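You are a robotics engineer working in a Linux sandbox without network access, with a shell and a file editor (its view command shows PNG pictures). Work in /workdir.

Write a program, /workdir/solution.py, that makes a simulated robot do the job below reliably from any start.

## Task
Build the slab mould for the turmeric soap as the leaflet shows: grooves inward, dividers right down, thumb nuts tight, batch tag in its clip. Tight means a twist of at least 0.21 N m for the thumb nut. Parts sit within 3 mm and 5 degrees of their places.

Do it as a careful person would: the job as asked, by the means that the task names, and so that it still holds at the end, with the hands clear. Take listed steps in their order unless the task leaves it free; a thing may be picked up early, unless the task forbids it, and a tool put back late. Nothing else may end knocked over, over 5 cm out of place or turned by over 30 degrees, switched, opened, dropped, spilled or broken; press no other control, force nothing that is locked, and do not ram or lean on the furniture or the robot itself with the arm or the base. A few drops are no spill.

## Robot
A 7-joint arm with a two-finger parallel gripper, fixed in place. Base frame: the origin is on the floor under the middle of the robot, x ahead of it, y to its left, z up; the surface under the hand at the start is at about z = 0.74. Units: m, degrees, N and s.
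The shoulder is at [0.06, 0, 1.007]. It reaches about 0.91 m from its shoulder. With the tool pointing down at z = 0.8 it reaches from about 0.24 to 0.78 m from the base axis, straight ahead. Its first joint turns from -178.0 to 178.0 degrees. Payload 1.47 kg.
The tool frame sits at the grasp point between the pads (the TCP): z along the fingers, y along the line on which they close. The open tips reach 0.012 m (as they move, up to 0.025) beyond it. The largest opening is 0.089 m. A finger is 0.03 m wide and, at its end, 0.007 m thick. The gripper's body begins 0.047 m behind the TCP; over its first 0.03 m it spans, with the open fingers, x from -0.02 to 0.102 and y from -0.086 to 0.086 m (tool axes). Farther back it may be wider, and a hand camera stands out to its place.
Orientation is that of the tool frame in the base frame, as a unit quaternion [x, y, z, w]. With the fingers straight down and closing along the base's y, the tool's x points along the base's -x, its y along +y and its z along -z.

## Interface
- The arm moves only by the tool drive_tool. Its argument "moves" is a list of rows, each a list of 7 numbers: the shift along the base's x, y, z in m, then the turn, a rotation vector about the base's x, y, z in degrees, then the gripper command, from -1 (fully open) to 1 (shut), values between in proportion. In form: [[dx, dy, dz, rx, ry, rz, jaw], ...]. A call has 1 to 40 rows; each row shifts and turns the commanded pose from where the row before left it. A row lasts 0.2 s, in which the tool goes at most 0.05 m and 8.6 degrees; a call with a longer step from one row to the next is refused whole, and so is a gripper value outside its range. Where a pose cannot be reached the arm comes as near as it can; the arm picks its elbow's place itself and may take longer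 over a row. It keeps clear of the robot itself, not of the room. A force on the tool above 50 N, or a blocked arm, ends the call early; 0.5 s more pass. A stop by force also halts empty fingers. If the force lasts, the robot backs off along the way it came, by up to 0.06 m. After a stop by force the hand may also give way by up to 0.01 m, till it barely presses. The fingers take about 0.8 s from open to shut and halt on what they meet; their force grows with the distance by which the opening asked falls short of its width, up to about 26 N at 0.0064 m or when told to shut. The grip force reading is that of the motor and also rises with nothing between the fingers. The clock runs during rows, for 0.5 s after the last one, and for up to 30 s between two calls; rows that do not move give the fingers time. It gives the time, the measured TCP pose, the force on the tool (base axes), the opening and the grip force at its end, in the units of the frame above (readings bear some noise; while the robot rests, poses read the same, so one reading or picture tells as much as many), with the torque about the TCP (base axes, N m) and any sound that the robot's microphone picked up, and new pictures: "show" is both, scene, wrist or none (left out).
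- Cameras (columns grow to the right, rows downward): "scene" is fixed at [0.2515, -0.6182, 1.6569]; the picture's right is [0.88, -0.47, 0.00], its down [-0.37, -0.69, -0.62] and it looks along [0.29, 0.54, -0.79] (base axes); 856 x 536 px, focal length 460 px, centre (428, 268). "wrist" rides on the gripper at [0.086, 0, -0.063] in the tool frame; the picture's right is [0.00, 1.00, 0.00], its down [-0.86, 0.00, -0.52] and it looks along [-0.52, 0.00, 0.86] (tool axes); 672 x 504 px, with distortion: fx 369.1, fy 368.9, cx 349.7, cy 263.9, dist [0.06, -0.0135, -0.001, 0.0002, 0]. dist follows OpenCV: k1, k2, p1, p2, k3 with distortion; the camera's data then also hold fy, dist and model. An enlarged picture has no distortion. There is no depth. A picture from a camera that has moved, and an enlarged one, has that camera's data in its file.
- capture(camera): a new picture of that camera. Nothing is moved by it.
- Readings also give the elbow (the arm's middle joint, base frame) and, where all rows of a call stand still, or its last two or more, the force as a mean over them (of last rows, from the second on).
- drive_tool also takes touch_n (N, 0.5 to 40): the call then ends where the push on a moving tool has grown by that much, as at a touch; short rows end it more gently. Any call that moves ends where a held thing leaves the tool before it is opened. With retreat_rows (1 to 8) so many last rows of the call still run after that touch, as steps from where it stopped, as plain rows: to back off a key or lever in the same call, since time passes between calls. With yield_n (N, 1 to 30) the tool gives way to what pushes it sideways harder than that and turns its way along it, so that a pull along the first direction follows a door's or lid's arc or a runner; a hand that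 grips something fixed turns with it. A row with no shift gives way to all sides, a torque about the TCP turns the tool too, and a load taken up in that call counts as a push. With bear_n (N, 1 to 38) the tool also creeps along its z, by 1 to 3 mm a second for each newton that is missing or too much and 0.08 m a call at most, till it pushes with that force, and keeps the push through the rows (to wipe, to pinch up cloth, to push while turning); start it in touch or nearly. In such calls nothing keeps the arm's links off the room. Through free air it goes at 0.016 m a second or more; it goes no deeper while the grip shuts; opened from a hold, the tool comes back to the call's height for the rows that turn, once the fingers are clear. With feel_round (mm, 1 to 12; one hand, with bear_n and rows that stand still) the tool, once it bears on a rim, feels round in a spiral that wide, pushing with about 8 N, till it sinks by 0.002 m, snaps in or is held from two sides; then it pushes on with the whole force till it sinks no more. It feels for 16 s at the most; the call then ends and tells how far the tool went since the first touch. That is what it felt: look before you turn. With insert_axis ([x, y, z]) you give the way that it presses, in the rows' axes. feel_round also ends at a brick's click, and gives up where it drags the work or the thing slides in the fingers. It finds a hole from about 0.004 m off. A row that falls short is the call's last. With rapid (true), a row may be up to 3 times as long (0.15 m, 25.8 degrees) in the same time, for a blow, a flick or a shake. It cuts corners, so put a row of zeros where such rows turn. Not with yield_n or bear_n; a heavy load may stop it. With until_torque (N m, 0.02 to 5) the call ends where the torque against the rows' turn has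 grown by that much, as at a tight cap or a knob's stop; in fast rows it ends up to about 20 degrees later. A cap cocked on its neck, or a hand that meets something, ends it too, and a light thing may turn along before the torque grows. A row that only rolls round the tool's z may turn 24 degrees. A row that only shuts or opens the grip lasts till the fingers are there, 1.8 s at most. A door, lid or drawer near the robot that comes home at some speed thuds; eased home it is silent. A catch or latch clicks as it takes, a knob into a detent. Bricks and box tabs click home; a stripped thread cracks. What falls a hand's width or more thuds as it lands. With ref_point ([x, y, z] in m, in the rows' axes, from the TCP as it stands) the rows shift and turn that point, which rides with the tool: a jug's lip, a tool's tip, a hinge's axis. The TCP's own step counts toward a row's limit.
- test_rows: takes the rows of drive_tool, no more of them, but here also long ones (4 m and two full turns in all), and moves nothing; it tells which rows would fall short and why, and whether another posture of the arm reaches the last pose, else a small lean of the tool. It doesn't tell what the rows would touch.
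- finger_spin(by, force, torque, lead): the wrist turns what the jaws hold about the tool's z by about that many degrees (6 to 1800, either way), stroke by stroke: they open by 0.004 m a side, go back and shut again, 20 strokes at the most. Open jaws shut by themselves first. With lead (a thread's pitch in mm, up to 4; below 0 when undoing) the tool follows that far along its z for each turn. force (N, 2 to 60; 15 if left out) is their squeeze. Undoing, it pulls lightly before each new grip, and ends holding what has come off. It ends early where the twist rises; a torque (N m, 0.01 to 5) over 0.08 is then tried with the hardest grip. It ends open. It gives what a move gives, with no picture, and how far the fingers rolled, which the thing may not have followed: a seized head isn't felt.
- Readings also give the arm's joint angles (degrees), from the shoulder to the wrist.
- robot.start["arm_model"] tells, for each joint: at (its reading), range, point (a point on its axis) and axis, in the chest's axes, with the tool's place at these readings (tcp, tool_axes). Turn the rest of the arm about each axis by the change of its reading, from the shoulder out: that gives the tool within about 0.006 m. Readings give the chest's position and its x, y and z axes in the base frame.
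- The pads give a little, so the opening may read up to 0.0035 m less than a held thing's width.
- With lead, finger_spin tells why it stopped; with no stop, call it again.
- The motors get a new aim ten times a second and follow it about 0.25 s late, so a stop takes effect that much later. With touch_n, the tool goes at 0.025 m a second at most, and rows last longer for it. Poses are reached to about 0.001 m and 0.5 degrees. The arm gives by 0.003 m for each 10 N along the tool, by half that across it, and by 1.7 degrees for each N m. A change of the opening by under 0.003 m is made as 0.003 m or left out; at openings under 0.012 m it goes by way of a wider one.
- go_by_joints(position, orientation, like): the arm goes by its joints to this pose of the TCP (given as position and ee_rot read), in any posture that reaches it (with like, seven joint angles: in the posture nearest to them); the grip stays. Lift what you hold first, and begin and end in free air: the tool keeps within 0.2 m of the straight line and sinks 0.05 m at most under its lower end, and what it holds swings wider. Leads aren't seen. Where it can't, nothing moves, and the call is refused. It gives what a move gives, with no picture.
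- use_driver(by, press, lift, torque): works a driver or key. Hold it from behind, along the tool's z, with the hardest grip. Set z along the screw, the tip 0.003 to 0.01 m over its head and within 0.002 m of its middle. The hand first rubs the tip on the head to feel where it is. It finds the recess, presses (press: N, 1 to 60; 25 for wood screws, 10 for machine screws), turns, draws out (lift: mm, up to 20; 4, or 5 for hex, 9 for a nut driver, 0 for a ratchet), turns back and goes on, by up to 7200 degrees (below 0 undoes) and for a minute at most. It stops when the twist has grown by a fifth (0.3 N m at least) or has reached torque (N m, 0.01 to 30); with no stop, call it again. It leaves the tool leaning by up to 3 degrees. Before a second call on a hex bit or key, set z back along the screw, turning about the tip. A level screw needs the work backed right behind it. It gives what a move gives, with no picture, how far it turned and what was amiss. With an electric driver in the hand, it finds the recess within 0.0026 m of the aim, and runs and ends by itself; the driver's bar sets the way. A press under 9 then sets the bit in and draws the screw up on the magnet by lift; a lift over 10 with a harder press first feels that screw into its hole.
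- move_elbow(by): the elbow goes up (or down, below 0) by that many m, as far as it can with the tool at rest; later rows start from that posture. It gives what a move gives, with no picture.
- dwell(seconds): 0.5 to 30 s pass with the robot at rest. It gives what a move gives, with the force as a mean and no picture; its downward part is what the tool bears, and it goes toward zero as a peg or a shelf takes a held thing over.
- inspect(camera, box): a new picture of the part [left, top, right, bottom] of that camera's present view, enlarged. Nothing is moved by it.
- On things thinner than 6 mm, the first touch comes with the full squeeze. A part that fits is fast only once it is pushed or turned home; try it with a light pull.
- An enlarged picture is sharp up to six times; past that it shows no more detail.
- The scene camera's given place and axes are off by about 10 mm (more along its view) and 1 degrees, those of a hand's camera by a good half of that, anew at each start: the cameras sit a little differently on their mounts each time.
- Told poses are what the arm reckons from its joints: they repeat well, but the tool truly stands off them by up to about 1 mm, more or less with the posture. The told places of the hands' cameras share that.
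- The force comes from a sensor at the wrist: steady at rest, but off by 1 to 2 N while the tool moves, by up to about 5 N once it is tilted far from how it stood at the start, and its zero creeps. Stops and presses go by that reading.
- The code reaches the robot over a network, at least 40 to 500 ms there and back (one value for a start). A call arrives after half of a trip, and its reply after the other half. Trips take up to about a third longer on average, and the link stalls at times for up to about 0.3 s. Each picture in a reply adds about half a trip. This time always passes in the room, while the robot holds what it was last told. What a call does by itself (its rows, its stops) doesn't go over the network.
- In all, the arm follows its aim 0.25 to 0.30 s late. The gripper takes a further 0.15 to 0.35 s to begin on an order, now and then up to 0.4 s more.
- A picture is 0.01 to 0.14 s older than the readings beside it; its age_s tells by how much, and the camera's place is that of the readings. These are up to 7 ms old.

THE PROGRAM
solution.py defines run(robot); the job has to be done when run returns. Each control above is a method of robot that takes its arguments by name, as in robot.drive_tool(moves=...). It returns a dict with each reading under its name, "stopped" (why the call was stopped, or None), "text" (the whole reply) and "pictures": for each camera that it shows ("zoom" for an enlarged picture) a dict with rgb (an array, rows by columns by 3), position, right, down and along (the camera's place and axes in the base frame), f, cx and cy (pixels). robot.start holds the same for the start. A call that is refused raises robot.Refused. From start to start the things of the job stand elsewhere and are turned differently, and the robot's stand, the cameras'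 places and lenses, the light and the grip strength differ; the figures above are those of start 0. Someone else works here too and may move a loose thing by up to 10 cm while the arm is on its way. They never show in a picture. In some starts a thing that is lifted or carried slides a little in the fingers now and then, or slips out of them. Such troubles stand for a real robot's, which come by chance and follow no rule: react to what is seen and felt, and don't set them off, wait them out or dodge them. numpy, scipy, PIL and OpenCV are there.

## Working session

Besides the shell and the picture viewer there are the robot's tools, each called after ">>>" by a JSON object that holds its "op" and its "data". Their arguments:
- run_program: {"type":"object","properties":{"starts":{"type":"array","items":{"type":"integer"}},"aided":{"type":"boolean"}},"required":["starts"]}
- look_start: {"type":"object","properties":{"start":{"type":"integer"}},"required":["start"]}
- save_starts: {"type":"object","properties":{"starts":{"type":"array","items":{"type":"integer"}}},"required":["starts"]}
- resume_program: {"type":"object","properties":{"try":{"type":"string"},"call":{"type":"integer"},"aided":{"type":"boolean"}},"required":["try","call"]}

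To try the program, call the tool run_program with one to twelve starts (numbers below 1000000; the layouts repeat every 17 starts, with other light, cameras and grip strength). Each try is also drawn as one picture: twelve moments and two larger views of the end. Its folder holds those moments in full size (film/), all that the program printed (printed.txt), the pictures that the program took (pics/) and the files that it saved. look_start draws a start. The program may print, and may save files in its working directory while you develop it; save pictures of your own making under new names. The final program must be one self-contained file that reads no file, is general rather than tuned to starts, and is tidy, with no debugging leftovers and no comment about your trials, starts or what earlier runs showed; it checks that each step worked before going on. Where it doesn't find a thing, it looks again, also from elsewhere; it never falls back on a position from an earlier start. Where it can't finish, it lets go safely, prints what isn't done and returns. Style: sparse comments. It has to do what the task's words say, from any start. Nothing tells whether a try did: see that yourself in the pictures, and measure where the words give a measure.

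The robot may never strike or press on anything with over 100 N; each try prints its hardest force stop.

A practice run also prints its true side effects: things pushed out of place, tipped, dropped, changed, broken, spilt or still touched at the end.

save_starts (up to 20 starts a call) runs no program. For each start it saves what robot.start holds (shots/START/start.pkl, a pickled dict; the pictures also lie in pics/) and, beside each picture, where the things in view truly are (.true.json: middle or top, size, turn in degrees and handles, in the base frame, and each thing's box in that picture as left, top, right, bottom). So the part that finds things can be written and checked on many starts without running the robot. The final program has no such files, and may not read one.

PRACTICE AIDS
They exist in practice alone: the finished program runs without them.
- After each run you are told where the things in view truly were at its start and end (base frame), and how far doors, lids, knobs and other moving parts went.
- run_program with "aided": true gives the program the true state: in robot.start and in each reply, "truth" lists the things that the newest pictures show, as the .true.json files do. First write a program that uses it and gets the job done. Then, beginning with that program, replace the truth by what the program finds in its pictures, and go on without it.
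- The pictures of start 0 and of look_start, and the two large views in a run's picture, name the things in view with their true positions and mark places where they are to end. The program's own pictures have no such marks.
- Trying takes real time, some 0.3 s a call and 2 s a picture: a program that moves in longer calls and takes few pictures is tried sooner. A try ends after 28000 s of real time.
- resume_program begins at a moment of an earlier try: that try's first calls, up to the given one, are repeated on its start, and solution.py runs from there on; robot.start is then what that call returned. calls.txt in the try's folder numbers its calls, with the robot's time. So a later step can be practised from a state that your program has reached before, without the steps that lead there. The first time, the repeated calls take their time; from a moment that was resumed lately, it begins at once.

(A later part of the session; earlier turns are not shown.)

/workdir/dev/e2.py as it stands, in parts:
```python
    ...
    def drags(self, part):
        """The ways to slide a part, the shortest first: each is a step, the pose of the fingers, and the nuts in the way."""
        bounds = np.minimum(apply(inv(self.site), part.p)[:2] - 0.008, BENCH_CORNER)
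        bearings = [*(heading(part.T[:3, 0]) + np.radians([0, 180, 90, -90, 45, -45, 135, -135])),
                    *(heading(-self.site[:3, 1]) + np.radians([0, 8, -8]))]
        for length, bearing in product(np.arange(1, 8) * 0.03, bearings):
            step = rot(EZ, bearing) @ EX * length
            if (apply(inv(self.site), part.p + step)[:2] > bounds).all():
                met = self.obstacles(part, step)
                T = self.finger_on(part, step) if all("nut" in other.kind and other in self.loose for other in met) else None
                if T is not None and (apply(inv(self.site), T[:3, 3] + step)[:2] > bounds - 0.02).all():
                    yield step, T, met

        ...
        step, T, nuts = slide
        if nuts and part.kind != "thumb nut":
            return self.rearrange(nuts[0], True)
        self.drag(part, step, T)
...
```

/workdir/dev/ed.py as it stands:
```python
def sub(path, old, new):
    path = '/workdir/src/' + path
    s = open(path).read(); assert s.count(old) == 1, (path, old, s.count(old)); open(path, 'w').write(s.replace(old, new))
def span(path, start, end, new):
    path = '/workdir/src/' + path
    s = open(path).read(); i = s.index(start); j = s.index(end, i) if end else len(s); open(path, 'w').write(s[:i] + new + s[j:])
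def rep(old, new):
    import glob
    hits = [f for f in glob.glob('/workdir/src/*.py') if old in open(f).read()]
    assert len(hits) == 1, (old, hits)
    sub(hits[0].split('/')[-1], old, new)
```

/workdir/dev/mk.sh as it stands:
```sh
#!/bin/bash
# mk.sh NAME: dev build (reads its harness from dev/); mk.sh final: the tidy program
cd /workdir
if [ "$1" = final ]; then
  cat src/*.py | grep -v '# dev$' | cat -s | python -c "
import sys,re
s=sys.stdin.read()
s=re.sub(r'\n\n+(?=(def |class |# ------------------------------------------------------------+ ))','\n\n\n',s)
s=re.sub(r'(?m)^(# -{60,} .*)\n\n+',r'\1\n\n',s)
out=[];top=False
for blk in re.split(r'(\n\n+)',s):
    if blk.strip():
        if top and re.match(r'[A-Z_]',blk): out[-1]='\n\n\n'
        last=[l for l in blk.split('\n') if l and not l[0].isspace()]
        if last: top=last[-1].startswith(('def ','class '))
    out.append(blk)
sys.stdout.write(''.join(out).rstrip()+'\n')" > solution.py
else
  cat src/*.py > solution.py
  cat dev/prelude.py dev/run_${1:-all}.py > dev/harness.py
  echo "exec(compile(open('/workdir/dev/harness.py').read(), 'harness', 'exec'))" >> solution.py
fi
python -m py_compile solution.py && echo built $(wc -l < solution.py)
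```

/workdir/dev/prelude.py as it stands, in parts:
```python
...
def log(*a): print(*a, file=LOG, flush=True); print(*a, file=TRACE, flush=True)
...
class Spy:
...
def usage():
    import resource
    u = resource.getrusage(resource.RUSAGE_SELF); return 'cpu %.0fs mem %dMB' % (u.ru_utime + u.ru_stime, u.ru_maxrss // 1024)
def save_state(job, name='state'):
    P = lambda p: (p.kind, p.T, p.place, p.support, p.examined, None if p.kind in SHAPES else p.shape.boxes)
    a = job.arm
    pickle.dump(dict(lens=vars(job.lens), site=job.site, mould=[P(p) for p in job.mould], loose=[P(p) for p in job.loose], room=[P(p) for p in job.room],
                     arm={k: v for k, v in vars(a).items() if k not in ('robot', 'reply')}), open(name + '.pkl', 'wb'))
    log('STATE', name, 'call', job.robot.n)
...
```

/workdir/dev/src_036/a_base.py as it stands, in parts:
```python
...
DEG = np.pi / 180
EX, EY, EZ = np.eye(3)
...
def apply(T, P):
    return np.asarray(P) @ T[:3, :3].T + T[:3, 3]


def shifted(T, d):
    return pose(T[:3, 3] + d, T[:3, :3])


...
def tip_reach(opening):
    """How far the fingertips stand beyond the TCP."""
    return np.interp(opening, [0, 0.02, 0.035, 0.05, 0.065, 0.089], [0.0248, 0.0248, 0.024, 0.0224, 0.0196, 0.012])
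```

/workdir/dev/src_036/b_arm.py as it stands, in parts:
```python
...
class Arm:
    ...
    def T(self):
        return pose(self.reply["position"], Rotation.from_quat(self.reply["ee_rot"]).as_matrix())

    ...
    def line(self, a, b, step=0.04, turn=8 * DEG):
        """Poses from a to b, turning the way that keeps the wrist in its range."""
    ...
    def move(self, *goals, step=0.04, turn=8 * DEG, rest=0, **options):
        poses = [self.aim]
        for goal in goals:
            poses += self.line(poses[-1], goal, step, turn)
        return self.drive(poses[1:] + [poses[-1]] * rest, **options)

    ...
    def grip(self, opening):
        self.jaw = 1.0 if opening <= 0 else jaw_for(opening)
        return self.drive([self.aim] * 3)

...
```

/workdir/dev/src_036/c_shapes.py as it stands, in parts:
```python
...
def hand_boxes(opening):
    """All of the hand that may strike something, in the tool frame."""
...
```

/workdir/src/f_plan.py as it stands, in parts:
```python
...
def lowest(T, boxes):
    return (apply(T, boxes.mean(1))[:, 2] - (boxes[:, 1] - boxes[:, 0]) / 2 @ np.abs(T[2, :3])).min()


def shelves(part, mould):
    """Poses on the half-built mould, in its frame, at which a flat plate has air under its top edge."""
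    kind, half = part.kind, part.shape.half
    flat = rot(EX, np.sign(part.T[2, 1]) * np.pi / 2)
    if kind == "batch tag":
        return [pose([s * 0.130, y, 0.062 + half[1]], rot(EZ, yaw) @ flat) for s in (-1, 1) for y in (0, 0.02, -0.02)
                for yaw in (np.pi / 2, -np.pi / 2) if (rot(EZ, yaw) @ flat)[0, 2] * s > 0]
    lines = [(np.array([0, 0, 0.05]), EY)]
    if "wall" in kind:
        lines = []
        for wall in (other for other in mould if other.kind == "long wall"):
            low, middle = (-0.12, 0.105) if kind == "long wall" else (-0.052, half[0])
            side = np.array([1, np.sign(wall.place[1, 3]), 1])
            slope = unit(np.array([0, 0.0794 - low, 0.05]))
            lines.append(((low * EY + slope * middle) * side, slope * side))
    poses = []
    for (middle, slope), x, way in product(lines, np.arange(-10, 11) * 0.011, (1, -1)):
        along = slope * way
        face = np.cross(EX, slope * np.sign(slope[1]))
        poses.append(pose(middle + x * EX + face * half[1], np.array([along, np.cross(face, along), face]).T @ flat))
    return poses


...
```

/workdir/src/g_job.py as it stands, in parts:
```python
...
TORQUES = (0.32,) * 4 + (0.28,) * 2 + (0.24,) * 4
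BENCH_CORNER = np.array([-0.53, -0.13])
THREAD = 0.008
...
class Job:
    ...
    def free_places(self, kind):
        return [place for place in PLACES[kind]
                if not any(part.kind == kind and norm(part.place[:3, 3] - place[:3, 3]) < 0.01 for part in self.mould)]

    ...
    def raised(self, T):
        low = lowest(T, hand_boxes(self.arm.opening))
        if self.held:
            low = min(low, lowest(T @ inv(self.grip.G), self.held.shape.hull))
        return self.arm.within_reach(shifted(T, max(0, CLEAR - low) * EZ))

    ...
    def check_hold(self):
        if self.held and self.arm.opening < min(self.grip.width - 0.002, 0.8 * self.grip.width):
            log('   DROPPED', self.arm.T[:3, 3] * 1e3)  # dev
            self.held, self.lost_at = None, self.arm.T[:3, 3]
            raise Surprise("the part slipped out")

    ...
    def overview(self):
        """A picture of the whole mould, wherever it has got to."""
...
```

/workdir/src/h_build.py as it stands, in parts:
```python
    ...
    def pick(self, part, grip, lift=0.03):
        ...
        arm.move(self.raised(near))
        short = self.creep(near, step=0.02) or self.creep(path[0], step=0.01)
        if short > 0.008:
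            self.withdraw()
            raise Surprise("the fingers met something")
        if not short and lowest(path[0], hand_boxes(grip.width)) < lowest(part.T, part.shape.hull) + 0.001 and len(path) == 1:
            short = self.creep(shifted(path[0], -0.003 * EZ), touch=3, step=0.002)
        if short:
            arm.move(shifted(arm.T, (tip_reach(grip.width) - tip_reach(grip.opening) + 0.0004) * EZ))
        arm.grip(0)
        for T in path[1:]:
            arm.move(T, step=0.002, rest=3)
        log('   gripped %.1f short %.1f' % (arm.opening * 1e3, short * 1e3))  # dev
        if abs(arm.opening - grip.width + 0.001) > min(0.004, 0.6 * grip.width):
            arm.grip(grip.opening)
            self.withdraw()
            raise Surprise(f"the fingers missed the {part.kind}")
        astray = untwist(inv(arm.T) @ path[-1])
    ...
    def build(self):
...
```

```bash
cd /workdir/dev; cat > e3.py <<'EOF'
from ed import *
rep("np.arange(-10, 11) * 0.011","np.arange(-12, 13) * 0.008")
rep("BENCH_CORNER = np.array([-0.53, -0.13])","BENCH_CORNER = np.array([-0.53, -0.142])")
rep('''        if nuts and part.kind != "thumb nut":
''','''        if nuts:
''')
rep('''        for length, bearing in product(np.arange(1, 8) * 0.03, bearings):
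''','''        nuts = [other for other in self.loose if other.kind == "thumb nut" != part.kind]
        for length, bearing in product(np.arange(1, 8) * 0.03, bearings):
''')
rep('''all("nut" in other.kind and other in self.loose for other in met)''','''all(other in nuts for other in met)''')
rep('''            arm.move(shifted(arm.T, (tip_reach(grip.width) - tip_reach(grip.opening) + 0.0004) * EZ))
''','''            dip = lowest(arm.T, hand_boxes(grip.opening)) - lowest(arm.T, hand_boxes(grip.width))
            arm.move(shifted(arm.T, (max(dip, 0) + 0.0004) * EZ))
''')
EOF
python e3.py; ./mk.sh all; grep -n "def hand_boxes" -A22 ../src/c_shapes.py ../src/a_base.py | cut -c1-170; grep -n "def tip_reach" -A6 ../src/*.py
(OMP_NUM_THREADS=1 timeout 570 python t44.py 1 > /tmp/o1 &  OMP_NUM_THREADS=1 timeout 570 python t44.py 2 > /tmp/o2; wait); grep FAIL /tmp/o1 /tmp/o2; wc -l /tmp/o1 /tmp/o2
```

```text
built 2085
../src/c_shapes.py:176:def hand_boxes(opening):
../src/c_shapes.py-177-    """All of the hand that may strike something, in the tool frame."""
../src/c_shapes.py-178-    y, tip = opening / 2, tip_reach(opening)
../src/c_shapes.py-179-    half = np.array([[(-0.015, y, tip - 0.013), (0.015, y + 0.007, tip)],
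../src/c_shapes.py-180-                     [(-0.015, y, tip - 0.045), (0.015, y + 0.0135, tip - 0.013)],
../src/c_shapes.py-181-                     [(-0.018, y, tip - 0.062), (0.018, y + 0.026, tip - 0.045)],
../src/c_shapes.py-182-                     [(-0.020, 0.0, -0.090), (0.020, y / 2 + 0.062, -0.040)],
../src/c_shapes.py-183-                     [(0.0, 0.0, -0.120), (0.115, 0.030, -0.047)],
../src/c_shapes.py-184-                     [(-0.045, 0.0, -0.250), (0.045, 0.050, -0.080)]])
../src/c_shapes.py-185-    return np.concatenate([half, np.sort(half * [1, -1, 1], axis=1)])
../src/a_base.py:91:def tip_reach(opening):
../src/a_base.py-92-    """How far the fingertips stand beyond the TCP."""
../src/a_base.py-93-    return np.interp(opening, [0, 0.02, 0.035, 0.05, 0.065, 0.089], [0.0248, 0.0248, 0.024, 0.0224, 0.0196, 0.012])
../src/a_base.py-94-
/tmp/o1:1 13 205 short wall [195  14  -1] [ 0 81 59] 82 | o D6 D3 FAIL 51s
/tmp/o2:2 20 179 clamp bar [-503   46   -6] [ 0 53 85] 100 | o D18 D3 D3 D3 D9 D3 D3 D6 D3 FAIL 17s
   88 /tmp/o1
   88 /tmp/o2
  176 total
```

```bash
cd /workdir/dev; cat run_drop.py; echo ----; cat run_all.py; echo ----; cat run_resume.py; echo ----; cat prelude.py; cat ../src/i_run.py
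```

```text
def run(robot):
    job = Job(Spy(robot)); rng = np.random.default_rng(int(abs(robot.start['position'][0]) * 1e4 + robot.start['pictures']['wrist']['rgb'].sum()))
    global LIMIT; LIMIT = 3300
    force_drops(job, [(k, int(rng.integers(1, len(PLACES[k]) + 1))) for k in PLACES], rng)
    add = job.add
    def my_add(kind):
        save_state(job, 's%d' % job.robot.n); add(kind)
    job.add = my_add
    job.spin = lambda by, torque, spin=job.spin: spin(200, torque) or True
    job.misfit = lambda part, views, misfit=job.misfit: None if part.kind == 'thumb nut' else misfit(part, views)
    try:
        job.build(); job.overview(); log('DONE %.0fs' % job.arm.reply['time_s'], usage())
    except Exception:
        log(traceback.format_exc().strip())
----
def run(robot):
    job = Job(Spy(robot))
    try:
        job.build(); job.overview(); log('DONE %.0fs' % job.arm.reply['time_s'], usage())
    except Exception:
        log(traceback.format_exc().strip())
----
def run(robot):
    import glob
    here = np.array(robot.start['position'])
    fs = [(norm(pickle.load(open(f, 'rb'))['arm']['aim'][:3, 3] - here) + 1e-9 * abs(int(f.split('/s')[-1][:-4]) * 1.9 - robot.start['time_s']), f) for f in glob.glob('/workdir/runs/*/s[0-9]*.pkl')]
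    want = open('/workdir/dev/want.txt').read().split()
    d, f = min((d, f) for d, f in fs if any(w in f for w in want)); log('state', f, d)
    job = load_state(robot, f)
    global LIMIT; LIMIT = robot.start['time_s'] + 700
    kind = next(k for k in PLACES if job.free_places(k)); n = len(job.free_places(kind))
    try:
        for _ in range(8):
            try:
                job.add(kind)
            except Surprise as surprise:
                log('SURPRISE', surprise); job.survey(kind)
            if all(p.T[2, 2] > 0.98 for p in job.loose if p.kind == kind) and len(job.free_places(kind)) < n: break
        job.overview(); log('DONE %.0fs' % job.arm.reply['time_s'], job.free_places(kind).__len__(), usage())
    except Exception:
        log(traceback.format_exc().strip())
----


import pickle, traceback, time, sys
np.set_printoptions(precision=1, suppress=True, linewidth=170)
LOG = open('log.txt', 'w'); TRACE = open('trace.txt', 'w'); SHOTS = open('shots.pkl', 'wb'); COUNT = [0]; LIMIT = 3400
def log(*a): print(*a, file=LOG, flush=True); print(*a, file=TRACE, flush=True)
def mm(T): return untwist(T) * [1e3, 1e3, 1e3, 57.3, 57.3, 57.3]
class Spy:
    def __init__(self, robot): self.r = robot; self.start = robot.start; self.Refused = robot.Refused; self.n = 0
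    def __getattr__(self, name):
        def call(**k):
            r = getattr(self.r, name)(**k); self.n += 1
            if name not in ('inspect', 'capture'):
                f = sys._getframe(1); names = []
                while f and len(names) < 4: names.append(f.f_code.co_name); f = f.f_back
                z = Rotation.from_quat(r['ee_rot']).as_matrix()
                print('@%d %.0fs' % (self.n, r['time_s']), '<'.join(n for n in names if n not in ('drive', 'move')), np.array(r['position']) * 1e3, 'tilt', z[:2, 2] * 57.3, 'yaw %.1f' % (heading(z[:, 1]) * 57.3),
                      'F', np.array(r.get('mean force', r['wrist_force'])), 'M', np.array(r['ft_torque']) * 100, 'w %.1f' % (r['gripper_width'] * 1e3), (r['stopped'] or '')[:60], r.get('sound') or '', file=TRACE, flush=True)
            return r
        return call
def keep(job, reply):
    f = sys._getframe(2); name = f.f_code.co_name
    if name == 'peer': name = f.f_back.f_code.co_name
    z = reply['pictures']['zoom']
    side = None
    if False:
        c = job.robot.start['pictures']['scene']; p = (job.arm.T @ inv(job.grip.G))[:3, 3] - 0.02 * EZ
        d = np.array([c['right'], c['down'], c['along']]) @ (p - c['position']); u, v = d[:2] / d[2] * c['f'] + [c['cx'], c['cy']]
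        r = job.robot.inspect(camera='scene', box=[int(u - 80), int(v - 55), int(u + 80), int(v + 55)]); side = r['pictures']['zoom']
        side = dict(side, rgb=cv2.imencode('.jpg', np.asarray(side['rgb'], np.uint8), [cv2.IMWRITE_JPEG_QUALITY, 96, cv2.IMWRITE_JPEG_SAMPLING_FACTOR, cv2.IMWRITE_JPEG_SAMPLING_FACTOR_444])[1])
    pickle.dump(dict(z, rgb=cv2.imencode('.jpg', np.asarray(z['rgb'], np.uint8), [cv2.IMWRITE_JPEG_QUALITY, 96, cv2.IMWRITE_JPEG_SAMPLING_FACTOR, cv2.IMWRITE_JPEG_SAMPLING_FACTOR_444])[1], name=name, side=side, T=job.arm.T, w=job.arm.opening, truth=reply.get('truth'), seat=job.lens.seat, cast=job.lens.cast,
                     j=job.arm.reply['joint angles'], t=job.arm.reply['time_s'], held=job.held and (job.held.kind, job.grip.G),
                     parts=[(p.kind, p.T.copy(), p.place) for p in job.parts]), SHOTS); SHOTS.flush()
    log('   [%d %s %.0fs]' % (COUNT[0], name, job.arm.reply['time_s'])); COUNT[0] += 1
    if job.arm.reply['time_s'] > LIMIT: raise RuntimeError('dev time limit')
def usage():
    import resource
    u = resource.getrusage(resource.RUSAGE_SELF); return 'cpu %.0fs mem %dMB' % (u.ru_utime + u.ru_stime, u.ru_maxrss // 1024)
def save_state(job, name='state'):
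    P = lambda p: (p.kind, p.T, p.place, p.support, p.examined, None if p.kind in SHAPES else p.shape.boxes)
    a = job.arm
    pickle.dump(dict(lens=vars(job.lens), site=job.site, mould=[P(p) for p in job.mould], loose=[P(p) for p in job.loose], room=[P(p) for p in job.room],
                     arm={k: v for k, v in vars(a).items() if k not in ('robot', 'reply')}), open(name + '.pkl', 'wb'))
    log('STATE', name, 'call', job.robot.n)
def load_state(robot, path):
    s = pickle.load(open(path, 'rb')); job = Job.__new__(Job); job.robot = Spy(robot); job.lens = Lens(); vars(job.lens).update(s['lens'])
    job.arm = Arm.__new__(Arm); vars(job.arm).update(s['arm']); job.arm.robot = job.robot; job.arm.reply = robot.start
    if apart(job.arm.aim, job.arm.T) > 0.004: job.arm.aim = job.arm.T
    def P(k, T, pl, sup, ex, boxes):
        p = Part(k, T, None if boxes is None else blocks(boxes)); p.place, p.support, p.examined = pl, sup, ex; return p
    job.mould, job.loose, job.room = ([P(*x) for x in s[k]] for k in ('mould', 'loose', 'room'))
    job.base, job.site = job.mould[0], s['site']; job.held = job.grip = job.taken_at = job.lost_at = None; job.failed = []
    return job
def spy_on(job, name, p, tag=''):
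    """a zoomed scene picture round p, and the truth of the named thing nearest to p"""
    c = SCENE[0] = SCENE[0] or job.robot.capture(camera='scene')['pictures']['scene']
    d = np.array([c['right'], c['down'], c['along']]) @ (np.array(p) - c['position']); u, v = d[:2] / d[2] * c['f'] + [c['cx'], c['cy']]
    r = job.robot.inspect(camera='scene', box=[int(u - 80), int(v - 55), int(u + 80), int(v + 55)])
    t = [t for t in r.get('truth') or [] if name in t['name']]
    t = t and min(t, key=lambda t: norm(np.array(t['centre']) - p))
    log('   TRUTH', tag, t and (np.array(t['centre']) * 1e3, t['yaw'], t.get('tilt', 0)), 'F', np.array(job.arm.reply['wrist_force']), 'w %.1f' % (job.arm.opening * 1e3))
SCENE = [None]
def force_drops(job, which, rng):
    """dev only: opens the fingers part way into the carries whose numbers are listed"""
    travel, pick, n = job.travel, job.pick, [0, False]
    def my_pick(part, grip, lift=0.03):
        pick(part, grip, lift)
        key = (part.kind, len(job.free_places(part.kind)))
        n[1] = lift > 0 and key in which and part.T[2, 2] > 0.9
        if n[1]: which.remove(key)
    def my_travel(T):
        if job.held and n[1]:
            n[1] = False; arm = job.arm
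            start, end = job.raised(arm.aim), job.raised(T)
            poses = [arm.aim]
            for goal in [start] + [job.raised(P) for P in arm.line(start, end, 0.034, 7 * DEG)]: poses += arm.line(poses[-1], goal, 0.045, 8.4 * DEG)
            k = int(rng.integers(3, 8)); arm.drive(poses[1:k + 1]); arm.grip(job.grip.width + 0.01); arm.grip(0); log('# forced drop', job.held.kind, k); job.check_hold()
        travel(T)
    job.travel, job.pick = my_travel, my_pick


def run(robot):
    job, reason = Job(robot), None
    try:
        job.build()
    except Exception as error:
        reason = error
    try:
        job.stand_clear()
    except (Surprise, robot.Refused) as error:
        print(f"The hand did not get clear: {error}")
    missing = [f"{len(job.free_places(kind))} x {kind}" for kind in PLACES if job.free_places(kind)]
    if reason or missing:
        print(f"Not done ({reason}). Still to be put in or checked: {', '.join(missing) or 'the ' + job.mould[-1].kind}.")
    else:
        print("The mould is built, its nuts are tight and the tag is in its clip.")
```

```bash
cd /workdir/dev; sed -i 's/job.failed = \[\]$/job.failed = []; job.dragged = []/' prelude.py
cat > run_gutter.py <<'EOF'
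def run(robot):
    job = Job(Spy(robot)); rng = np.random.default_rng(int(abs(robot.start['position'][0]) * 1e4 + robot.start['pictures']['wrist']['rgb'].sum()))
    global LIMIT; LIMIT = 2400
    which = [('short wall', int(rng.integers(1, 3))), ('cross divider', 1), ('cross divider', int(rng.integers(2, 5)))]
    travel, pick, n = job.travel, job.pick, [False]
    def my_pick(part, grip, lift=0.03):
        x = apply(inv(job.site), part.p)[0]; pick(part, grip, lift)
        key = (part.kind, len(job.free_places(part.kind)))
        n[0] = lift > 0 and key in which and part.T[2, 2] > 0.9 and x > 0.2
        if n[0]: which.remove(key)
    def my_travel(T):
        if job.held and n[0]:
            n[0] = False; arm = job.arm
            start, end, x = job.raised(arm.aim), job.raised(T), rng.uniform(0.175, 0.205)
            way = [P for P in arm.line(start, end, 0.005, 7 * DEG) if apply(inv(job.site), (P @ inv(job.grip.G))[:3, 3])[0] > x]
            if way:
                arm.move(start, job.raised(way[-1])); arm.grip(job.grip.width + 0.01); arm.grip(0); log('# forced drop', job.held.kind, x); job.check_hold()
        travel(T)
    job.travel, job.pick = my_travel, my_pick
    add = job.add
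    def my_add(kind):
        if kind == 'clamp bar': raise StopIteration
        save_state(job, 's%d' % job.robot.n); add(kind)
    job.add = my_add
    try:
        job.build()
    except StopIteration:
        job.overview(); log('DONE %.0fs' % job.arm.reply['time_s'], usage())
    except Exception:
        log(traceback.format_exc().strip())
EOF
./mk.sh gutter; rm -rf src_037; cp -r ../src src_037; df -h /workdir | tail -1
```

```text
built 2085
/dev/vda        252G  4.4G   77G   6% /
```

>>> {"op": "run_program", "data": {"starts": [211,182,222,227,230,235], "aided": true}}

```text
start 211: the program ran to its end; ended at 891 s after 528 calls; force stops 0; side effects: none; picture: runs/037_start211/film.png
truly, at the start (base frame, m): mould base middle [0.403, 0.351, 0.786], turned -47.0 degrees; short mould wall middle [0.724, 0.103, 0.773], turned 42.0 degrees; long divider middle [0.17, 0.586, 0.773], turned 45.0 degrees; clamp bar middle [0.228, 0.528, 0.754], turned -45.0 degrees; long mould wall middle [0.077, 0.763, 0.765], turned -123.0 degrees; long mould wall middle [0.139, 0.617, 0.773], turned -135.0 degrees; long divider middle [0.197, 0.559, 0.773], turned 45.0 degrees; clamp bar middle [0.262, 0.494, 0.754], turned -45.0 degrees; short mould wall middle [0.755, 0.068, 0.773], turned 42.0 degrees; cross divider middle [0.613, 0.227, 0.773], turned 42.0 degrees; cross divider middle [0.64, 0.197, 0.773], turned 42.0 degrees; cross divider middle [0.668, 0.166, 0.773], turned 42.0 degrees; batch tag middle [0.631, -0.041, 0.789], turned 42.0 degrees; cross divider middle [0.695, 0.135, 0.773], turned 42.0 degrees; thumb nut middle [0.512, 0.138, 0.756], turned -48.0 degrees; thumb nut middle [0.534, 0.089, 0.756], turned 115.0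 degrees
truly, at the end (base frame, m): mould base middle [0.403, 0.351, 0.786], turned -47.0 degrees; short mould wall middle [0.482, 0.267, 0.785], turned 43.0 degrees; long divider middle [0.423, 0.369, 0.785], turned 133.0 degrees; clamp bar middle [0.228, 0.528, 0.754], turned -45.0 degrees; long mould wall middle [0.468, 0.412, 0.785], turned 133.0 degrees; long mould wall middle [0.339, 0.29, 0.785], turned -47.0 degrees; long divider middle [0.384, 0.332, 0.785], turned 133.0 degrees; clamp bar middle [0.262, 0.494, 0.754], turned -45.0 degrees; short mould wall middle [0.326, 0.435, 0.785], turned -137.0 degrees; cross divider middle [0.359, 0.399, 0.785], turned 44.0 degrees; cross divider middle [0.389, 0.367, 0.785], turned 43.0 degrees; cross divider middle [0.419, 0.334, 0.785], turned 43.0 degrees; batch tag middle [0.631, -0.041, 0.789], turned 42.0 degrees; cross divider middle [0.449, 0.302, 0.785], turned 43.0 degrees; thumb nut middle [0.512, 0.138, 0.756], turned -48.0 degrees; thumb nut middle [0.534, 0.089, 0.756], turned 115.0 degrees

start 182: the program ran to its end; ended at 2067 s after 1142 calls; force stops 0; side effects: none; picture: runs/037_start182/film.png
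truly, at the start (base frame, m): mould base middle [0.547, 0.059, 0.786], turned -87.0 degrees; short mould wall middle [0.602, -0.357, 0.773], turned -1.0 degrees; long divider middle [0.535, 0.394, 0.773], turned 0.0 degrees; clamp bar middle [0.535, 0.312, 0.754], turned -90.0 degrees; long mould wall middle [0.544, 0.578, 0.77], turned 146.0 degrees; long mould wall middle [0.535, 0.438, 0.773], turned -180.0 degrees; long divider middle [0.535, 0.356, 0.773], turned 0.0 degrees; clamp bar middle [0.535, 0.264, 0.754], turned -90.0 degrees; short mould wall middle [0.601, -0.403, 0.773], turned -1.0 degrees; cross divider middle [0.605, -0.19, 0.773], turned -1.0 degrees; cross divider middle [0.604, -0.231, 0.773], turned -1.0 degrees; cross divider middle [0.603, -0.272, 0.773], turned -1.0 degrees; batch tag middle [0.436, -0.4, 0.789], turned -1.0 degrees; cross divider middle [0.603, -0.313, 0.773], turned -1.0 degrees; thumb nut middle [0.442, -0.17, 0.756], turned -127.0 degrees; thumb nut middle [0.424, -0.239, 0.756], turned -91.0 degrees
truly, at the end (base frame, m): mould base middle [0.547, 0.059, 0.786], turned -87.0 degrees; short mould wall middle [0.554, -0.054, 0.785], turned 3.0 degrees; long divider middle [0.575, 0.061, 0.785], turned 93.0 degrees; clamp bar middle [0.535, 0.312, 0.754], turned -90.0 degrees; long mould wall middle [0.458, 0.055, 0.785], turned -87.0 degrees; long mould wall middle [0.636, 0.065, 0.785], turned 93.0 degrees; long divider middle [0.521, 0.058, 0.785], turned 93.0 degrees; clamp bar middle [0.535, 0.264, 0.754], turned -90.0 degrees; short mould wall middle [0.54, 0.174, 0.785], turned -177.0 degrees; cross divider middle [0.542, -0.175, 0.742], turned 0.0 degrees; cross divider middle [0.543, 0.126, 0.785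], turned 3.0 degrees; cross divider middle [0.546, 0.082, 0.785], turned 3.0 degrees; batch tag middle [0.431, -0.439, 0.789], turned 0.0 degrees; cross divider middle [0.549, 0.039, 0.785], turned 3.0 degrees; thumb nut middle [0.432, -0.208, 0.756], turned -126.0 degrees; thumb nut middle [0.416, -0.277, 0.756], turned -90.0 degrees

start 222: the program ran to its end; ended at 1483 s after 840 calls; force stops 0; side effects: none; picture: runs/037_start222/film.png
truly, at the start (base frame, m): mould base middle [0.511, 0.102, 0.786], turned -90.0 degrees; short mould wall middle [0.544, -0.294, 0.773], turned -7.0 degrees; long divider middle [0.489, 0.463, 0.773], turned 6.0 degrees; clamp bar middle [0.497, 0.381, 0.754], turned -84.0 degrees; long mould wall middle [0.479, 0.557, 0.773], turned -174.0 degrees; long mould wall middle [0.484, 0.507, 0.773], turned -174.0 degrees; long divider middle [0.492, 0.425, 0.773], turned 6.0 degrees; clamp bar middle [0.502, 0.334, 0.754], turned -84.0 degrees; short mould wall middle [0.538, -0.34, 0.773], turned -7.0 degrees; cross divider middle [0.565, -0.128, 0.773], turned -7.0 degrees; cross divider middle [0.56, -0.169, 0.773], turned -7.0 degrees; cross divider middle [0.554, -0.21, 0.773], turned -7.0 degrees; batch tag middle [0.374, -0.319, 0.789], turned -7.0 degrees; cross divider middle [0.549, -0.251, 0.773], turned -7.0 degrees; thumb nut middle [0.431, -0.112, 0.756], turned -97.0 degrees; thumb nut middle [0.363, -0.118, 0.756], turned -59.0 degrees
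truly, at the end (base frame, m): mould base middle [0.511, 0.102, 0.786], turned -90.0 degrees; short mould wall middle [0.512, -0.012, 0.785], turned 0.0 degrees; long divider middle [0.539, 0.102, 0.785], turned 90.0 degrees; clamp bar middle [0.497, 0.381, 0.754], turned -84.0 degrees; long mould wall middle [0.423, 0.102, 0.785], turned -90.0 degrees; long mould wall middle [0.599, 0.102, 0.785], turned 90.0 degrees; long divider middle [0.485, 0.101, 0.785], turned 90.0 degrees; clamp bar middle [0.502, 0.334, 0.754], turned -84.0 degrees; short mould wall middle [0.512, 0.216, 0.785], turned -180.0 degrees; cross divider middle [0.589, -0.088, 0.747], turned -4.0 degrees; cross divider middle [0.512, 0.08, 0.785], turned 0.0 degrees; cross divider middle [0.512, 0.124, 0.785], turned 0.0 degrees; batch tag middle [0.374, -0.319, 0.789], turned -7.0 degrees; cross divider middle [0.512, 0.036, 0.785], turned 0.0 degrees; thumb nut middle [0.431, -0.112, 0.756], turned -97.0 degrees; thumb nut middle [0.363, -0.118, 0.756], turned -59.0 degrees

start 227: the program ran to its end; ended at 2403 s after 1016 calls; force stops 0; side effects: none; picture: runs/037_start227/film.png
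truly, at the start (base frame, m): mould base middle [0.512, 0.164, 0.786], turned -88.0 degrees; short mould wall middle [0.585, -0.221, 0.773], turned 0.0 degrees; long divider middle [0.535, 0.494, 0.773], turned 0.0 degrees; clamp bar middle [0.535, 0.412, 0.754], turned -90.0 degrees; long mould wall middle [0.535, 0.588, 0.773], turned 180.0 degrees; long mould wall middle [0.535, 0.538, 0.773], turned 180.0 degrees; long divider middle [0.535, 0.456, 0.773], turned 0.0 degrees; clamp bar middle [0.535, 0.364, 0.754], turned -90.0 degrees; short mould wall middle [0.585, -0.267, 0.773], turned 0.0 degrees; cross divider middle [0.585, -0.054, 0.773], turned 0.0 degrees; cross divider middle [0.585, -0.095, 0.773], turned 0.0 degrees; cross divider middle [0.585, -0.136, 0.773], turned 0.0 degrees; batch tag middle [0.42, -0.267, 0.789], turned 0.0 degrees; cross divider middle [0.585, -0.177, 0.773], turned 0.0 degrees; thumb nut middle [0.468, -0.042, 0.756], turned 34.0 degrees; thumb nut middle [0.376, -0.094, 0.756], turned -156.0 degrees
truly, at the end (base frame, m): mould base middle [0.509, 0.164, 0.786], turned -89.0 degrees; short mould wall middle [0.511, 0.05, 0.785], turned 1.0 degrees; long divider middle [0.536, 0.165, 0.785], turned 91.0 degrees; clamp bar middle [0.535, 0.412, 0.754], turned -90.0 degrees; long mould wall middle [0.598, 0.166, 0.785], turned 91.0 degrees; long mould wall middle [0.421, 0.162, 0.785], turned -89.0 degrees; long divider middle [0.482, 0.163, 0.785], turned 91.0 degrees; clamp bar middle [0.535, 0.364, 0.754], turned -90.0 degrees; short mould wall middle [0.508, 0.278, 0.785], turned -179.0 degrees; cross divider middle [0.51, 0.098, 0.785], turned 1.0 degrees; cross divider middle [0.437, -0.022, 0.748], turned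 1.0 degrees; cross divider middle [0.51, 0.142, 0.785], turned 1.0 degrees; batch tag middle [0.42, -0.268, 0.789], turned 0.0 degrees; cross divider middle [0.509, 0.187, 0.785], turned 1.0 degrees; thumb nut middle [0.534, 0.589, 0.756], turned 44.0 degrees; thumb nut middle [0.465, -0.094, 0.756], turned -155.0 degrees

start 230: the program ran to its end; ended at 1021 s after 521 calls; force stops 0; side effects: none; picture: runs/037_start230/film.png
truly, at the start (base frame, m): mould base middle [0.572, -0.05, 0.786], turned -88.0 degrees; short mould wall middle [0.657, -0.445, 0.773], turned 1.0 degrees; long divider middle [0.585, 0.294, 0.773], turned 0.0 degrees; clamp bar middle [0.522, 0.208, 0.754], turned 81.0 degrees; long mould wall middle [0.585, 0.388, 0.773], turned 180.0 degrees; long mould wall middle [0.585, 0.338, 0.773], turned 180.0 degrees; long divider middle [0.585, 0.256, 0.773], turned 0.0 degrees; clamp bar middle [0.599, 0.493, 0.746], turned 105.0 degrees; short mould wall middle [0.658, -0.491, 0.773], turned 1.0 degrees; cross divider middle [0.654, -0.278, 0.773], turned 1.0 degrees; cross divider middle [0.654, -0.319, 0.773], turned 1.0 degrees; cross divider middle [0.655, -0.36, 0.773], turned 1.0 degrees; batch tag middle [0.493, -0.494, 0.789], turned 1.0 degrees; cross divider middle [0.656, -0.401, 0.773], turned 1.0 degrees; thumb nut middle [0.519, -0.281, 0.756], turned -89.0 degrees; thumb nut middle [0.398, -0.292, 0.748], turned -107.0 degrees
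truly, at the end (base frame, m): mould base middle [0.572, -0.05, 0.786], turned -88.0 degrees; short mould wall middle [0.576, -0.163, 0.785], turned 1.0 degrees; long divider middle [0.599, -0.049, 0.785], turned -88.0 degrees; clamp bar middle [0.522, 0.208, 0.754], turned 81.0 degrees; long mould wall middle [0.484, -0.052, 0.785], turned -89.0 degrees; long mould wall middle [0.66, -0.047, 0.785], turned 92.0 degrees; long divider middle [0.545, -0.051, 0.785], turned -88.0 degrees; short mould wall middle [0.569, 0.065, 0.785], turned -178.0 degrees; cross divider middle [0.571, -0.028, 0.785], turned 1.0 degrees; cross divider middle [0.573, -0.072, 0.785], turned 2.0 degrees; cross divider middle [0.575, -0.116, 0.785], turned 2.0 degrees; batch tag middle [0.493, -0.494, 0.789], turned 1.0 degrees; cross divider middle [0.571, 0.017, 0.785], turned 2.0 degrees; thumb nut middle [0.519, -0.281, 0.756], turned -89.0 degrees; thumb nut middle [0.398, -0.292, 0.748], turned -107.0 degrees; thumb nut middle [0.538, -0.391, 0.756], turned 28.0 degrees

start 235: the program ran to its end; ended at 2404 s after 980 calls; force stops 0; side effects: none; picture: runs/037_start235/film.png
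truly, at the start (base frame, m): mould base middle [0.582, 0.155, 0.786], turned -89.0 degrees; short mould wall middle [0.657, -0.232, 0.773], turned 3.0 degrees; long divider middle [0.592, 0.52, 0.773], turned 0.0 degrees; clamp bar middle [0.592, 0.438, 0.754], turned -90.0 degrees; long mould wall middle [0.592, 0.614, 0.773], turned 180.0 degrees; long mould wall middle [0.592, 0.564, 0.773], turned 180.0 degrees; long divider middle [0.592, 0.482, 0.773], turned 0.0 degrees; clamp bar middle [0.591, 0.39, 0.754], turned -90.0 degrees; short mould wall middle [0.659, -0.278, 0.773], turned 3.0 degrees; cross divider middle [0.648, -0.065, 0.773], turned 3.0 degrees; cross divider middle [0.65, -0.106, 0.773], turned 3.0 degrees; cross divider middle [0.652, -0.147, 0.773], turned 3.0 degrees; batch tag middle [0.494, -0.286, 0.789], turned 3.0 degrees; cross divider middle [0.654, -0.188, 0.773], turned 3.0 degrees; thumb nut middle [0.464, -0.056, 0.756], turned -91.0 degrees; thumb nut middle [0.411, -0.1, 0.748], turned 44.0 degrees
truly, at the end (base frame, m): mould base middle [0.579, 0.154, 0.786], turned -90.0 degrees; short mould wall middle [0.579, 0.04, 0.785], turned 0.0 degrees; long divider middle [0.607, 0.155, 0.785], turned 90.0 degrees; clamp bar middle [0.592, 0.438, 0.754], turned -90.0 degrees; long mould wall middle [0.492, 0.155, 0.785], turned -90.0 degrees; long mould wall middle [0.668, 0.154, 0.785], turned 90.0 degrees; long divider middle [0.553, 0.155, 0.785], turned 90.0 degrees; clamp bar middle [0.591, 0.39, 0.754], turned -90.0 degrees; short mould wall middle [0.581, 0.269, 0.785], turned 180.0 degrees; cross divider middle [0.58, 0.089, 0.785], turned 0.0 degrees; cross divider middle [0.478, -0.022, 0.753], turned 0.0 degrees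; cross divider middle [0.58, 0.133, 0.785], turned 0.0 degrees; batch tag middle [0.494, -0.287, 0.789], turned 3.0 degrees; cross divider middle [0.58, 0.176, 0.785], turned 0.0 degrees; thumb nut middle [0.656, -0.147, 0.756], turned -45.0 degrees; thumb nut middle [0.411, -0.1, 0.748], turned 44.0 degrees
```

```bash
cd /workdir; for s in 182 222; do echo "=== $s"; grep -n "forced drop" runs/037_start$s/log.txt; awk '/forced drop/{n=NR} {a[NR]=$0} END{for(i=n;i<=NR;i++)print a[i]}' runs/037_start$s/log.txt | grep -v "^   \[\|STATE\|mould 0\|shelves" | cut -c1-170 | head -70; done
```

```text
=== 182
190:# forced drop short wall 0.17705269498264667
356:# forced drop cross divider 0.18388082981044257
# forced drop cross divider 0.18388082981044257
   DROPPED [ 591.5 -126.5  903.6]
SURPRISE the part slipped out
   register 0.88 1916 [-0.   0.1 -0.1  0.1  0.  -0. ]
   register 0.86 2146 [-1.3  0.7 -0.   0.1  0.   0. ]
   register 0.84 784 [-1.3 -1.5 -1.2  0.1 -0.2 -0. ]
   register 0.82 895 [-0.9 -1.2 -2.5 -0.  -0.2  0.1]
   register 0.83 268 [ 1.3 -0.1 -0.2  0.  -0.  -0.1]
   register 0.90 326 [ 0.3 -0.8  0.  -0.1 -0.1 -0. ]
   register 0.74 506 [-0.1 -0.7  0.2  0.1 -0.1 -0.1]
   register 0.83 1577 [-0.6  1.3  1.6  0.   0.1 -0.1]
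   register 0.81 1452 [-1.2  1.9  1.9  0.1  0.1 -0.1]
   register 0.89 802 [-0.1 -0.2  0.3 -0.1  0.   0.1]
   register 0.87 1050 [-0.1  0.4 -0.   0.2  0.  -0.1]
   register 0.85 827 [0.4 1.8 2.2 0.1 0.1 0. ]
    fallen? cross divider [ 585.3 -129.6  742.4] [-0. -1. -0.] 0.84
survey cd88 tn87 cd87 cd86 tn86 bt85 cb85 tn84 tn83 cb82 cd84 12 seat [-3.1  5.9  3.5  0.   0.3 -0.1] cpu 229s mem 247MB
   examined 0.90 [-0.  -0.4 -0.9  0.1  0.3 -0.5] [   0.1 -100.     0. ]
# cross divider [293.   45.5  14.7] [  0.8   0.6 100. ] cost 0.00 G [ 0.   0.  13.8] z [   0.   -0. -100.] 861s
   locate 0.98 [-1.6 -0.1  0.8 -0.   0.   0.1]
   gripped 3.9 short 0.0
   in hand [87.6 85.2] 0.88 [ 0.4  0.1  0.1 -0.   0.   0.1]
   in hand [92.  89.6 87.  85.1 55.4 50.1] 0.92 [-0.   0.   0.  -0.  -0.   0.2]
   lower [ 0.2  0.4 -0.1 -0.  -0.1  0.1]
   lower [-0.1 -0.1  0.3 -0.  -0.1  0.1]
   lower [-0.3 -0.5 -0.  -0.  -0.1  0. ]
   load 0.3 -0.01
   left 47.0
   load -0.6 -0.05
   left 44.2
   in hand [58.6 75.  78.5 78.9 68.7 46.1] 0.79 [ 0.7 -0.  -2.8 -0.  -0.   0.1]
   left 41.4
   peck 1.1 0.10 [-0.8 -0.1 19.4]
   peck -0.2 0.06 [-0.8 -0.1 19.5]
      stop: stopped in row 6: the force on the tool changed by as much as was asked; the commanded pos
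   left 1.6
   in hand [64.1 61.6 76.4 46.9 45.4 44.8] 0.76 [ 0.2 -0.2  6.   0.   0.  -0. ]
   left 8.3
      stop: stopped in row 3: the force on the tool changed by as much as was asked; the commanded pos
   left 7.4
   in hand [83.2 82.6 81.1 80.7 44.  44.8] 0.83 [ 0.1 -0.1  0.   0.   0.  -0.1]
   left 8.0
      stop: stopped in row 3: the force on the tool changed by as much as was asked; the commanded pos
   left 7.4
   in hand [85.2 81.7 79.6 76.6 45.  44.4] 0.85 [-0.  -0.2 -0.   0.   0.   0. ]
   left 7.8
      stop: stopped in row 3: the force on the tool changed by as much as was asked; the commanded pos
   left 7.3
   in hand [86.7 84.2 80.2 79.9 45.4 44.1] 0.87 [-0.1 -0.   0.1  0.   0.  -0.1]
   left 7.7
   left 7.4
   register 0.91 1528 [ 0.   0.1 -0.2  0.1  0.   0. ]
   register 0.89 1067 [-0.8 -0.4 -0.1  0.1 -0.   0. ]
   check 0.91 [-0.3  0.7  1.   0.1 -0.3 -0.1]
# cross divider [334.1  42.9  14.6] [  0.8  -0.1 100. ] cost 0.00 G [ 0.   0.  13.8] z [   0.   -0. -100.] 931s
   locate 0.87 [-1.6 -0.1  0.9  0.   0.   0. ]
   gripped 3.9 short 0.0
   in hand [76.6 83.6] 0.84 [ 0.6  0.1  0.2 -0.   0.   0.1]
   in hand [75.1 71.4 82.4 80.6 49.4 49.8] 0.82 [ 0.4  0.2 -2.7  0.  -0.   0.2]
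   lower [-0.   0.7  0.2  0.   0.3  0.2]
   lower [-0.2 -0.1  0.2 -0.1 -0.3 -0.2]
   lower [-0.  -0.2  0.3 -0.1 -0.3 -0.2]
   load 0.1 -0.04
   left 47.3
   load 0.3 0.00
   left 43.9
   in hand [82.8 83.  82.2 81.2 50.3 45. ] 0.83 [-0.8  0.2 -0.   0.  -0.   0.1]
   left 44.1
   peck 0.5 0.04 [-0.  -0.7 18.7]
      stop: stopped in row 7: the force on the tool changed by as much as was asked; the commanded pos
=== 222
100:# forced drop short wall 0.18075817580116013
249:# forced drop cross divider 0.1950323223206661
# forced drop cross divider 0.1950323223206661
   DROPPED [556.2 -95.9 905.9]
SURPRISE the part slipped out
   refused
   register 0.94 2034 [ 0.  0.  0.  0. -0. -0.]
   register 0.93 2464 [ 0.2 -0.3 -0.   0.   0.   0. ]
   register 0.94 796 [ 0.1 -0.1 -0.2 -0.   0.1  0. ]
   register 0.92 912 [ 0.   0.2  0.5 -0.1  0.1  0. ]
   register 0.93 324 [-0.3 -0.1  0.6 -0.   0.1  0. ]
   register 0.95 337 [-0.1 -0.4  0.7 -0.  -0.1 -0. ]
   register 0.94 598 [ 0.  -0.2  0.5 -0.   0.  -0. ]
   register 0.94 1592 [ 0.2  0.  -0.5  0.   0.   0. ]
   register 0.91 1347 [ 0.3 -0.  -0.4  0.  -0.   0. ]
   register 0.93 933 [ 0.2  0.3 -0.3  0.1 -0.1 -0. ]
   register 0.94 1079 [-0.  -0.1 -1.2  0.  -0.2 -0. ]
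   register 0.92 996 [-0.  -0.4 -1.4 -0.2 -0.1  0. ]
    fallen? cross divider [558.7 -88.4 747.1] [-0.   1.   0.2] 0.91
survey cb96 bt96 cb96 tn95 cd95 tn94 tn94 tn94 cd94 cd94 cd91 12 seat [ 1.2  2.6 -6.2 -0.6 -0.2  0.2] cpu 108s mem 220MB
   examined 0.92 [-0.2  0.3  0.  -0.5 -0.   0.1] [-0.6 98.1 19.3]
# cross divider [272.   49.4  12.1] [  0.1   0.1 100. ] cost 0.00 G [ 0.   0.  13.8] z [   0.   -0. -100.] 694s
   locate 0.93 [ 0.2  0.4  0.1 -0.   0.  -0.1]
   gripped 4.1 short 0.0
   in hand [95.9 93.4] 0.96 [ 0.2 -0.2  0.1  0.   0.   0. ]
   in hand [96.8 94.3 91.8 90.9 87.7 52.6] 0.97 [ 0.1  0.2 -0.  -0.  -0.  -0.1]
   lower [ 0.1 -0.1  0.3 -0.1 -0.1  0.2]
   lower [0.3 0.2 0.2 0.2 0.3 0.2]
   lower [ 0.1  0.2 -0.5  0.2  0.4  0.2]
   load 0.1 -0.06
   left 46.5
   load 0.3 -0.01
   left 43.9
   in hand [93.3 90.8 87.4 89.1 68.1 48.7] 0.93 [ 0.  -0.2  0.   0.  -0.   0. ]
   left 44.0
   peck 0.8 0.10 [-0.2  0.1 19.2]
   peck -0.2 -0.01 [-0.   0.1 19. ]
      stop: stopped in row 7: the force on the tool changed by as much as was asked; the commanded pos
   left 0.4
   register 0.94 1648 [-0. -0. -0. -0.  0.  0.]
   register 0.94 1317 [ 0.2 -0.2 -0.2  0.  -0.1 -0.1]
   check 0.95 [ 1.7 -0.7  0.1 -0.   0.1  0.3]
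# cross divider [312.7  44.3  11.9] [  0.2   0.3 100. ] cost 0.00 G [ 0.   0.  13.8] z [   0.   -0. -100.] 751s
   locate 0.96 [ 0.1  0.3  0.1  0.   0.  -0.1]
   gripped 4.1 short 0.0
   in hand [95.9 93.4] 0.96 [ 0.2 -0.3  0.1  0.   0.  -0. ]
   in hand [96.4 93.9 91.  90.6 83.5 48.5] 0.96 [ 0.1  0.2  0.  -0.   0.  -0. ]
   lower [-0.4 -0.1 -0.5 -0.1 -0.2 -0.3]
   lower [ 0.1  0.1  0.2 -0.1 -0.2  0.2]
   lower [ 0.2  0.2  0.1 -0.1 -0.2  0.2]
   load 0.1 -0.07
   left 47.1
   load 0.2 -0.03
   left 43.9
   in hand [93.9 91.9 88.9 88.9 82.6 52.9] 0.94 [-0.1  0.2  0.  -0.  -0.   0. ]
   left 44.3
   peck -0.5 -0.03 [-0.1  0.1 18.4]
      stop: stopped in row 7: the force on the tool changed by as much as was asked; the commanded pos
   left 0.4
   register 0.94 1693 [-0. -0. -0. -0.  0.  0.]
   register 0.93 1362 [-0.1  0.1 -0.3 -0.   0.1  0. ]
   check 0.94 [ 1.4 -0.4  0.1 -0.1  0.2  0.5]
# cross divider [353.5  39.1  12. ] [  0.3   0.2 100. ] cost 0.00 G [ 0.   0.  13.8] z [   0.   -0. -100.] 805s
   locate 0.96 [ 0.2  0.5  0.7 -0.  -0.  -0.1]
   gripped 4.1 short 0.0
   in hand [95.5 93. ] 0.96 [-0. -0. -0.  0. -0. -0.]
   in hand [95.3 92.8 91.1 84.9 54.9 48.1] 0.95 [-0.  -0.2 -0.1  0.  -0.   0. ]
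   lower [-0.4  0.1  0.5  0.  -0.1  0.2]
   lower [ 0.3 -0.1  0.1  0.  -0.1  0.2]
   lower [ 0.4 -0.  -0.1 -0.4  0.2  0.1]
   load 0.2 -0.02
   left 46.9
```

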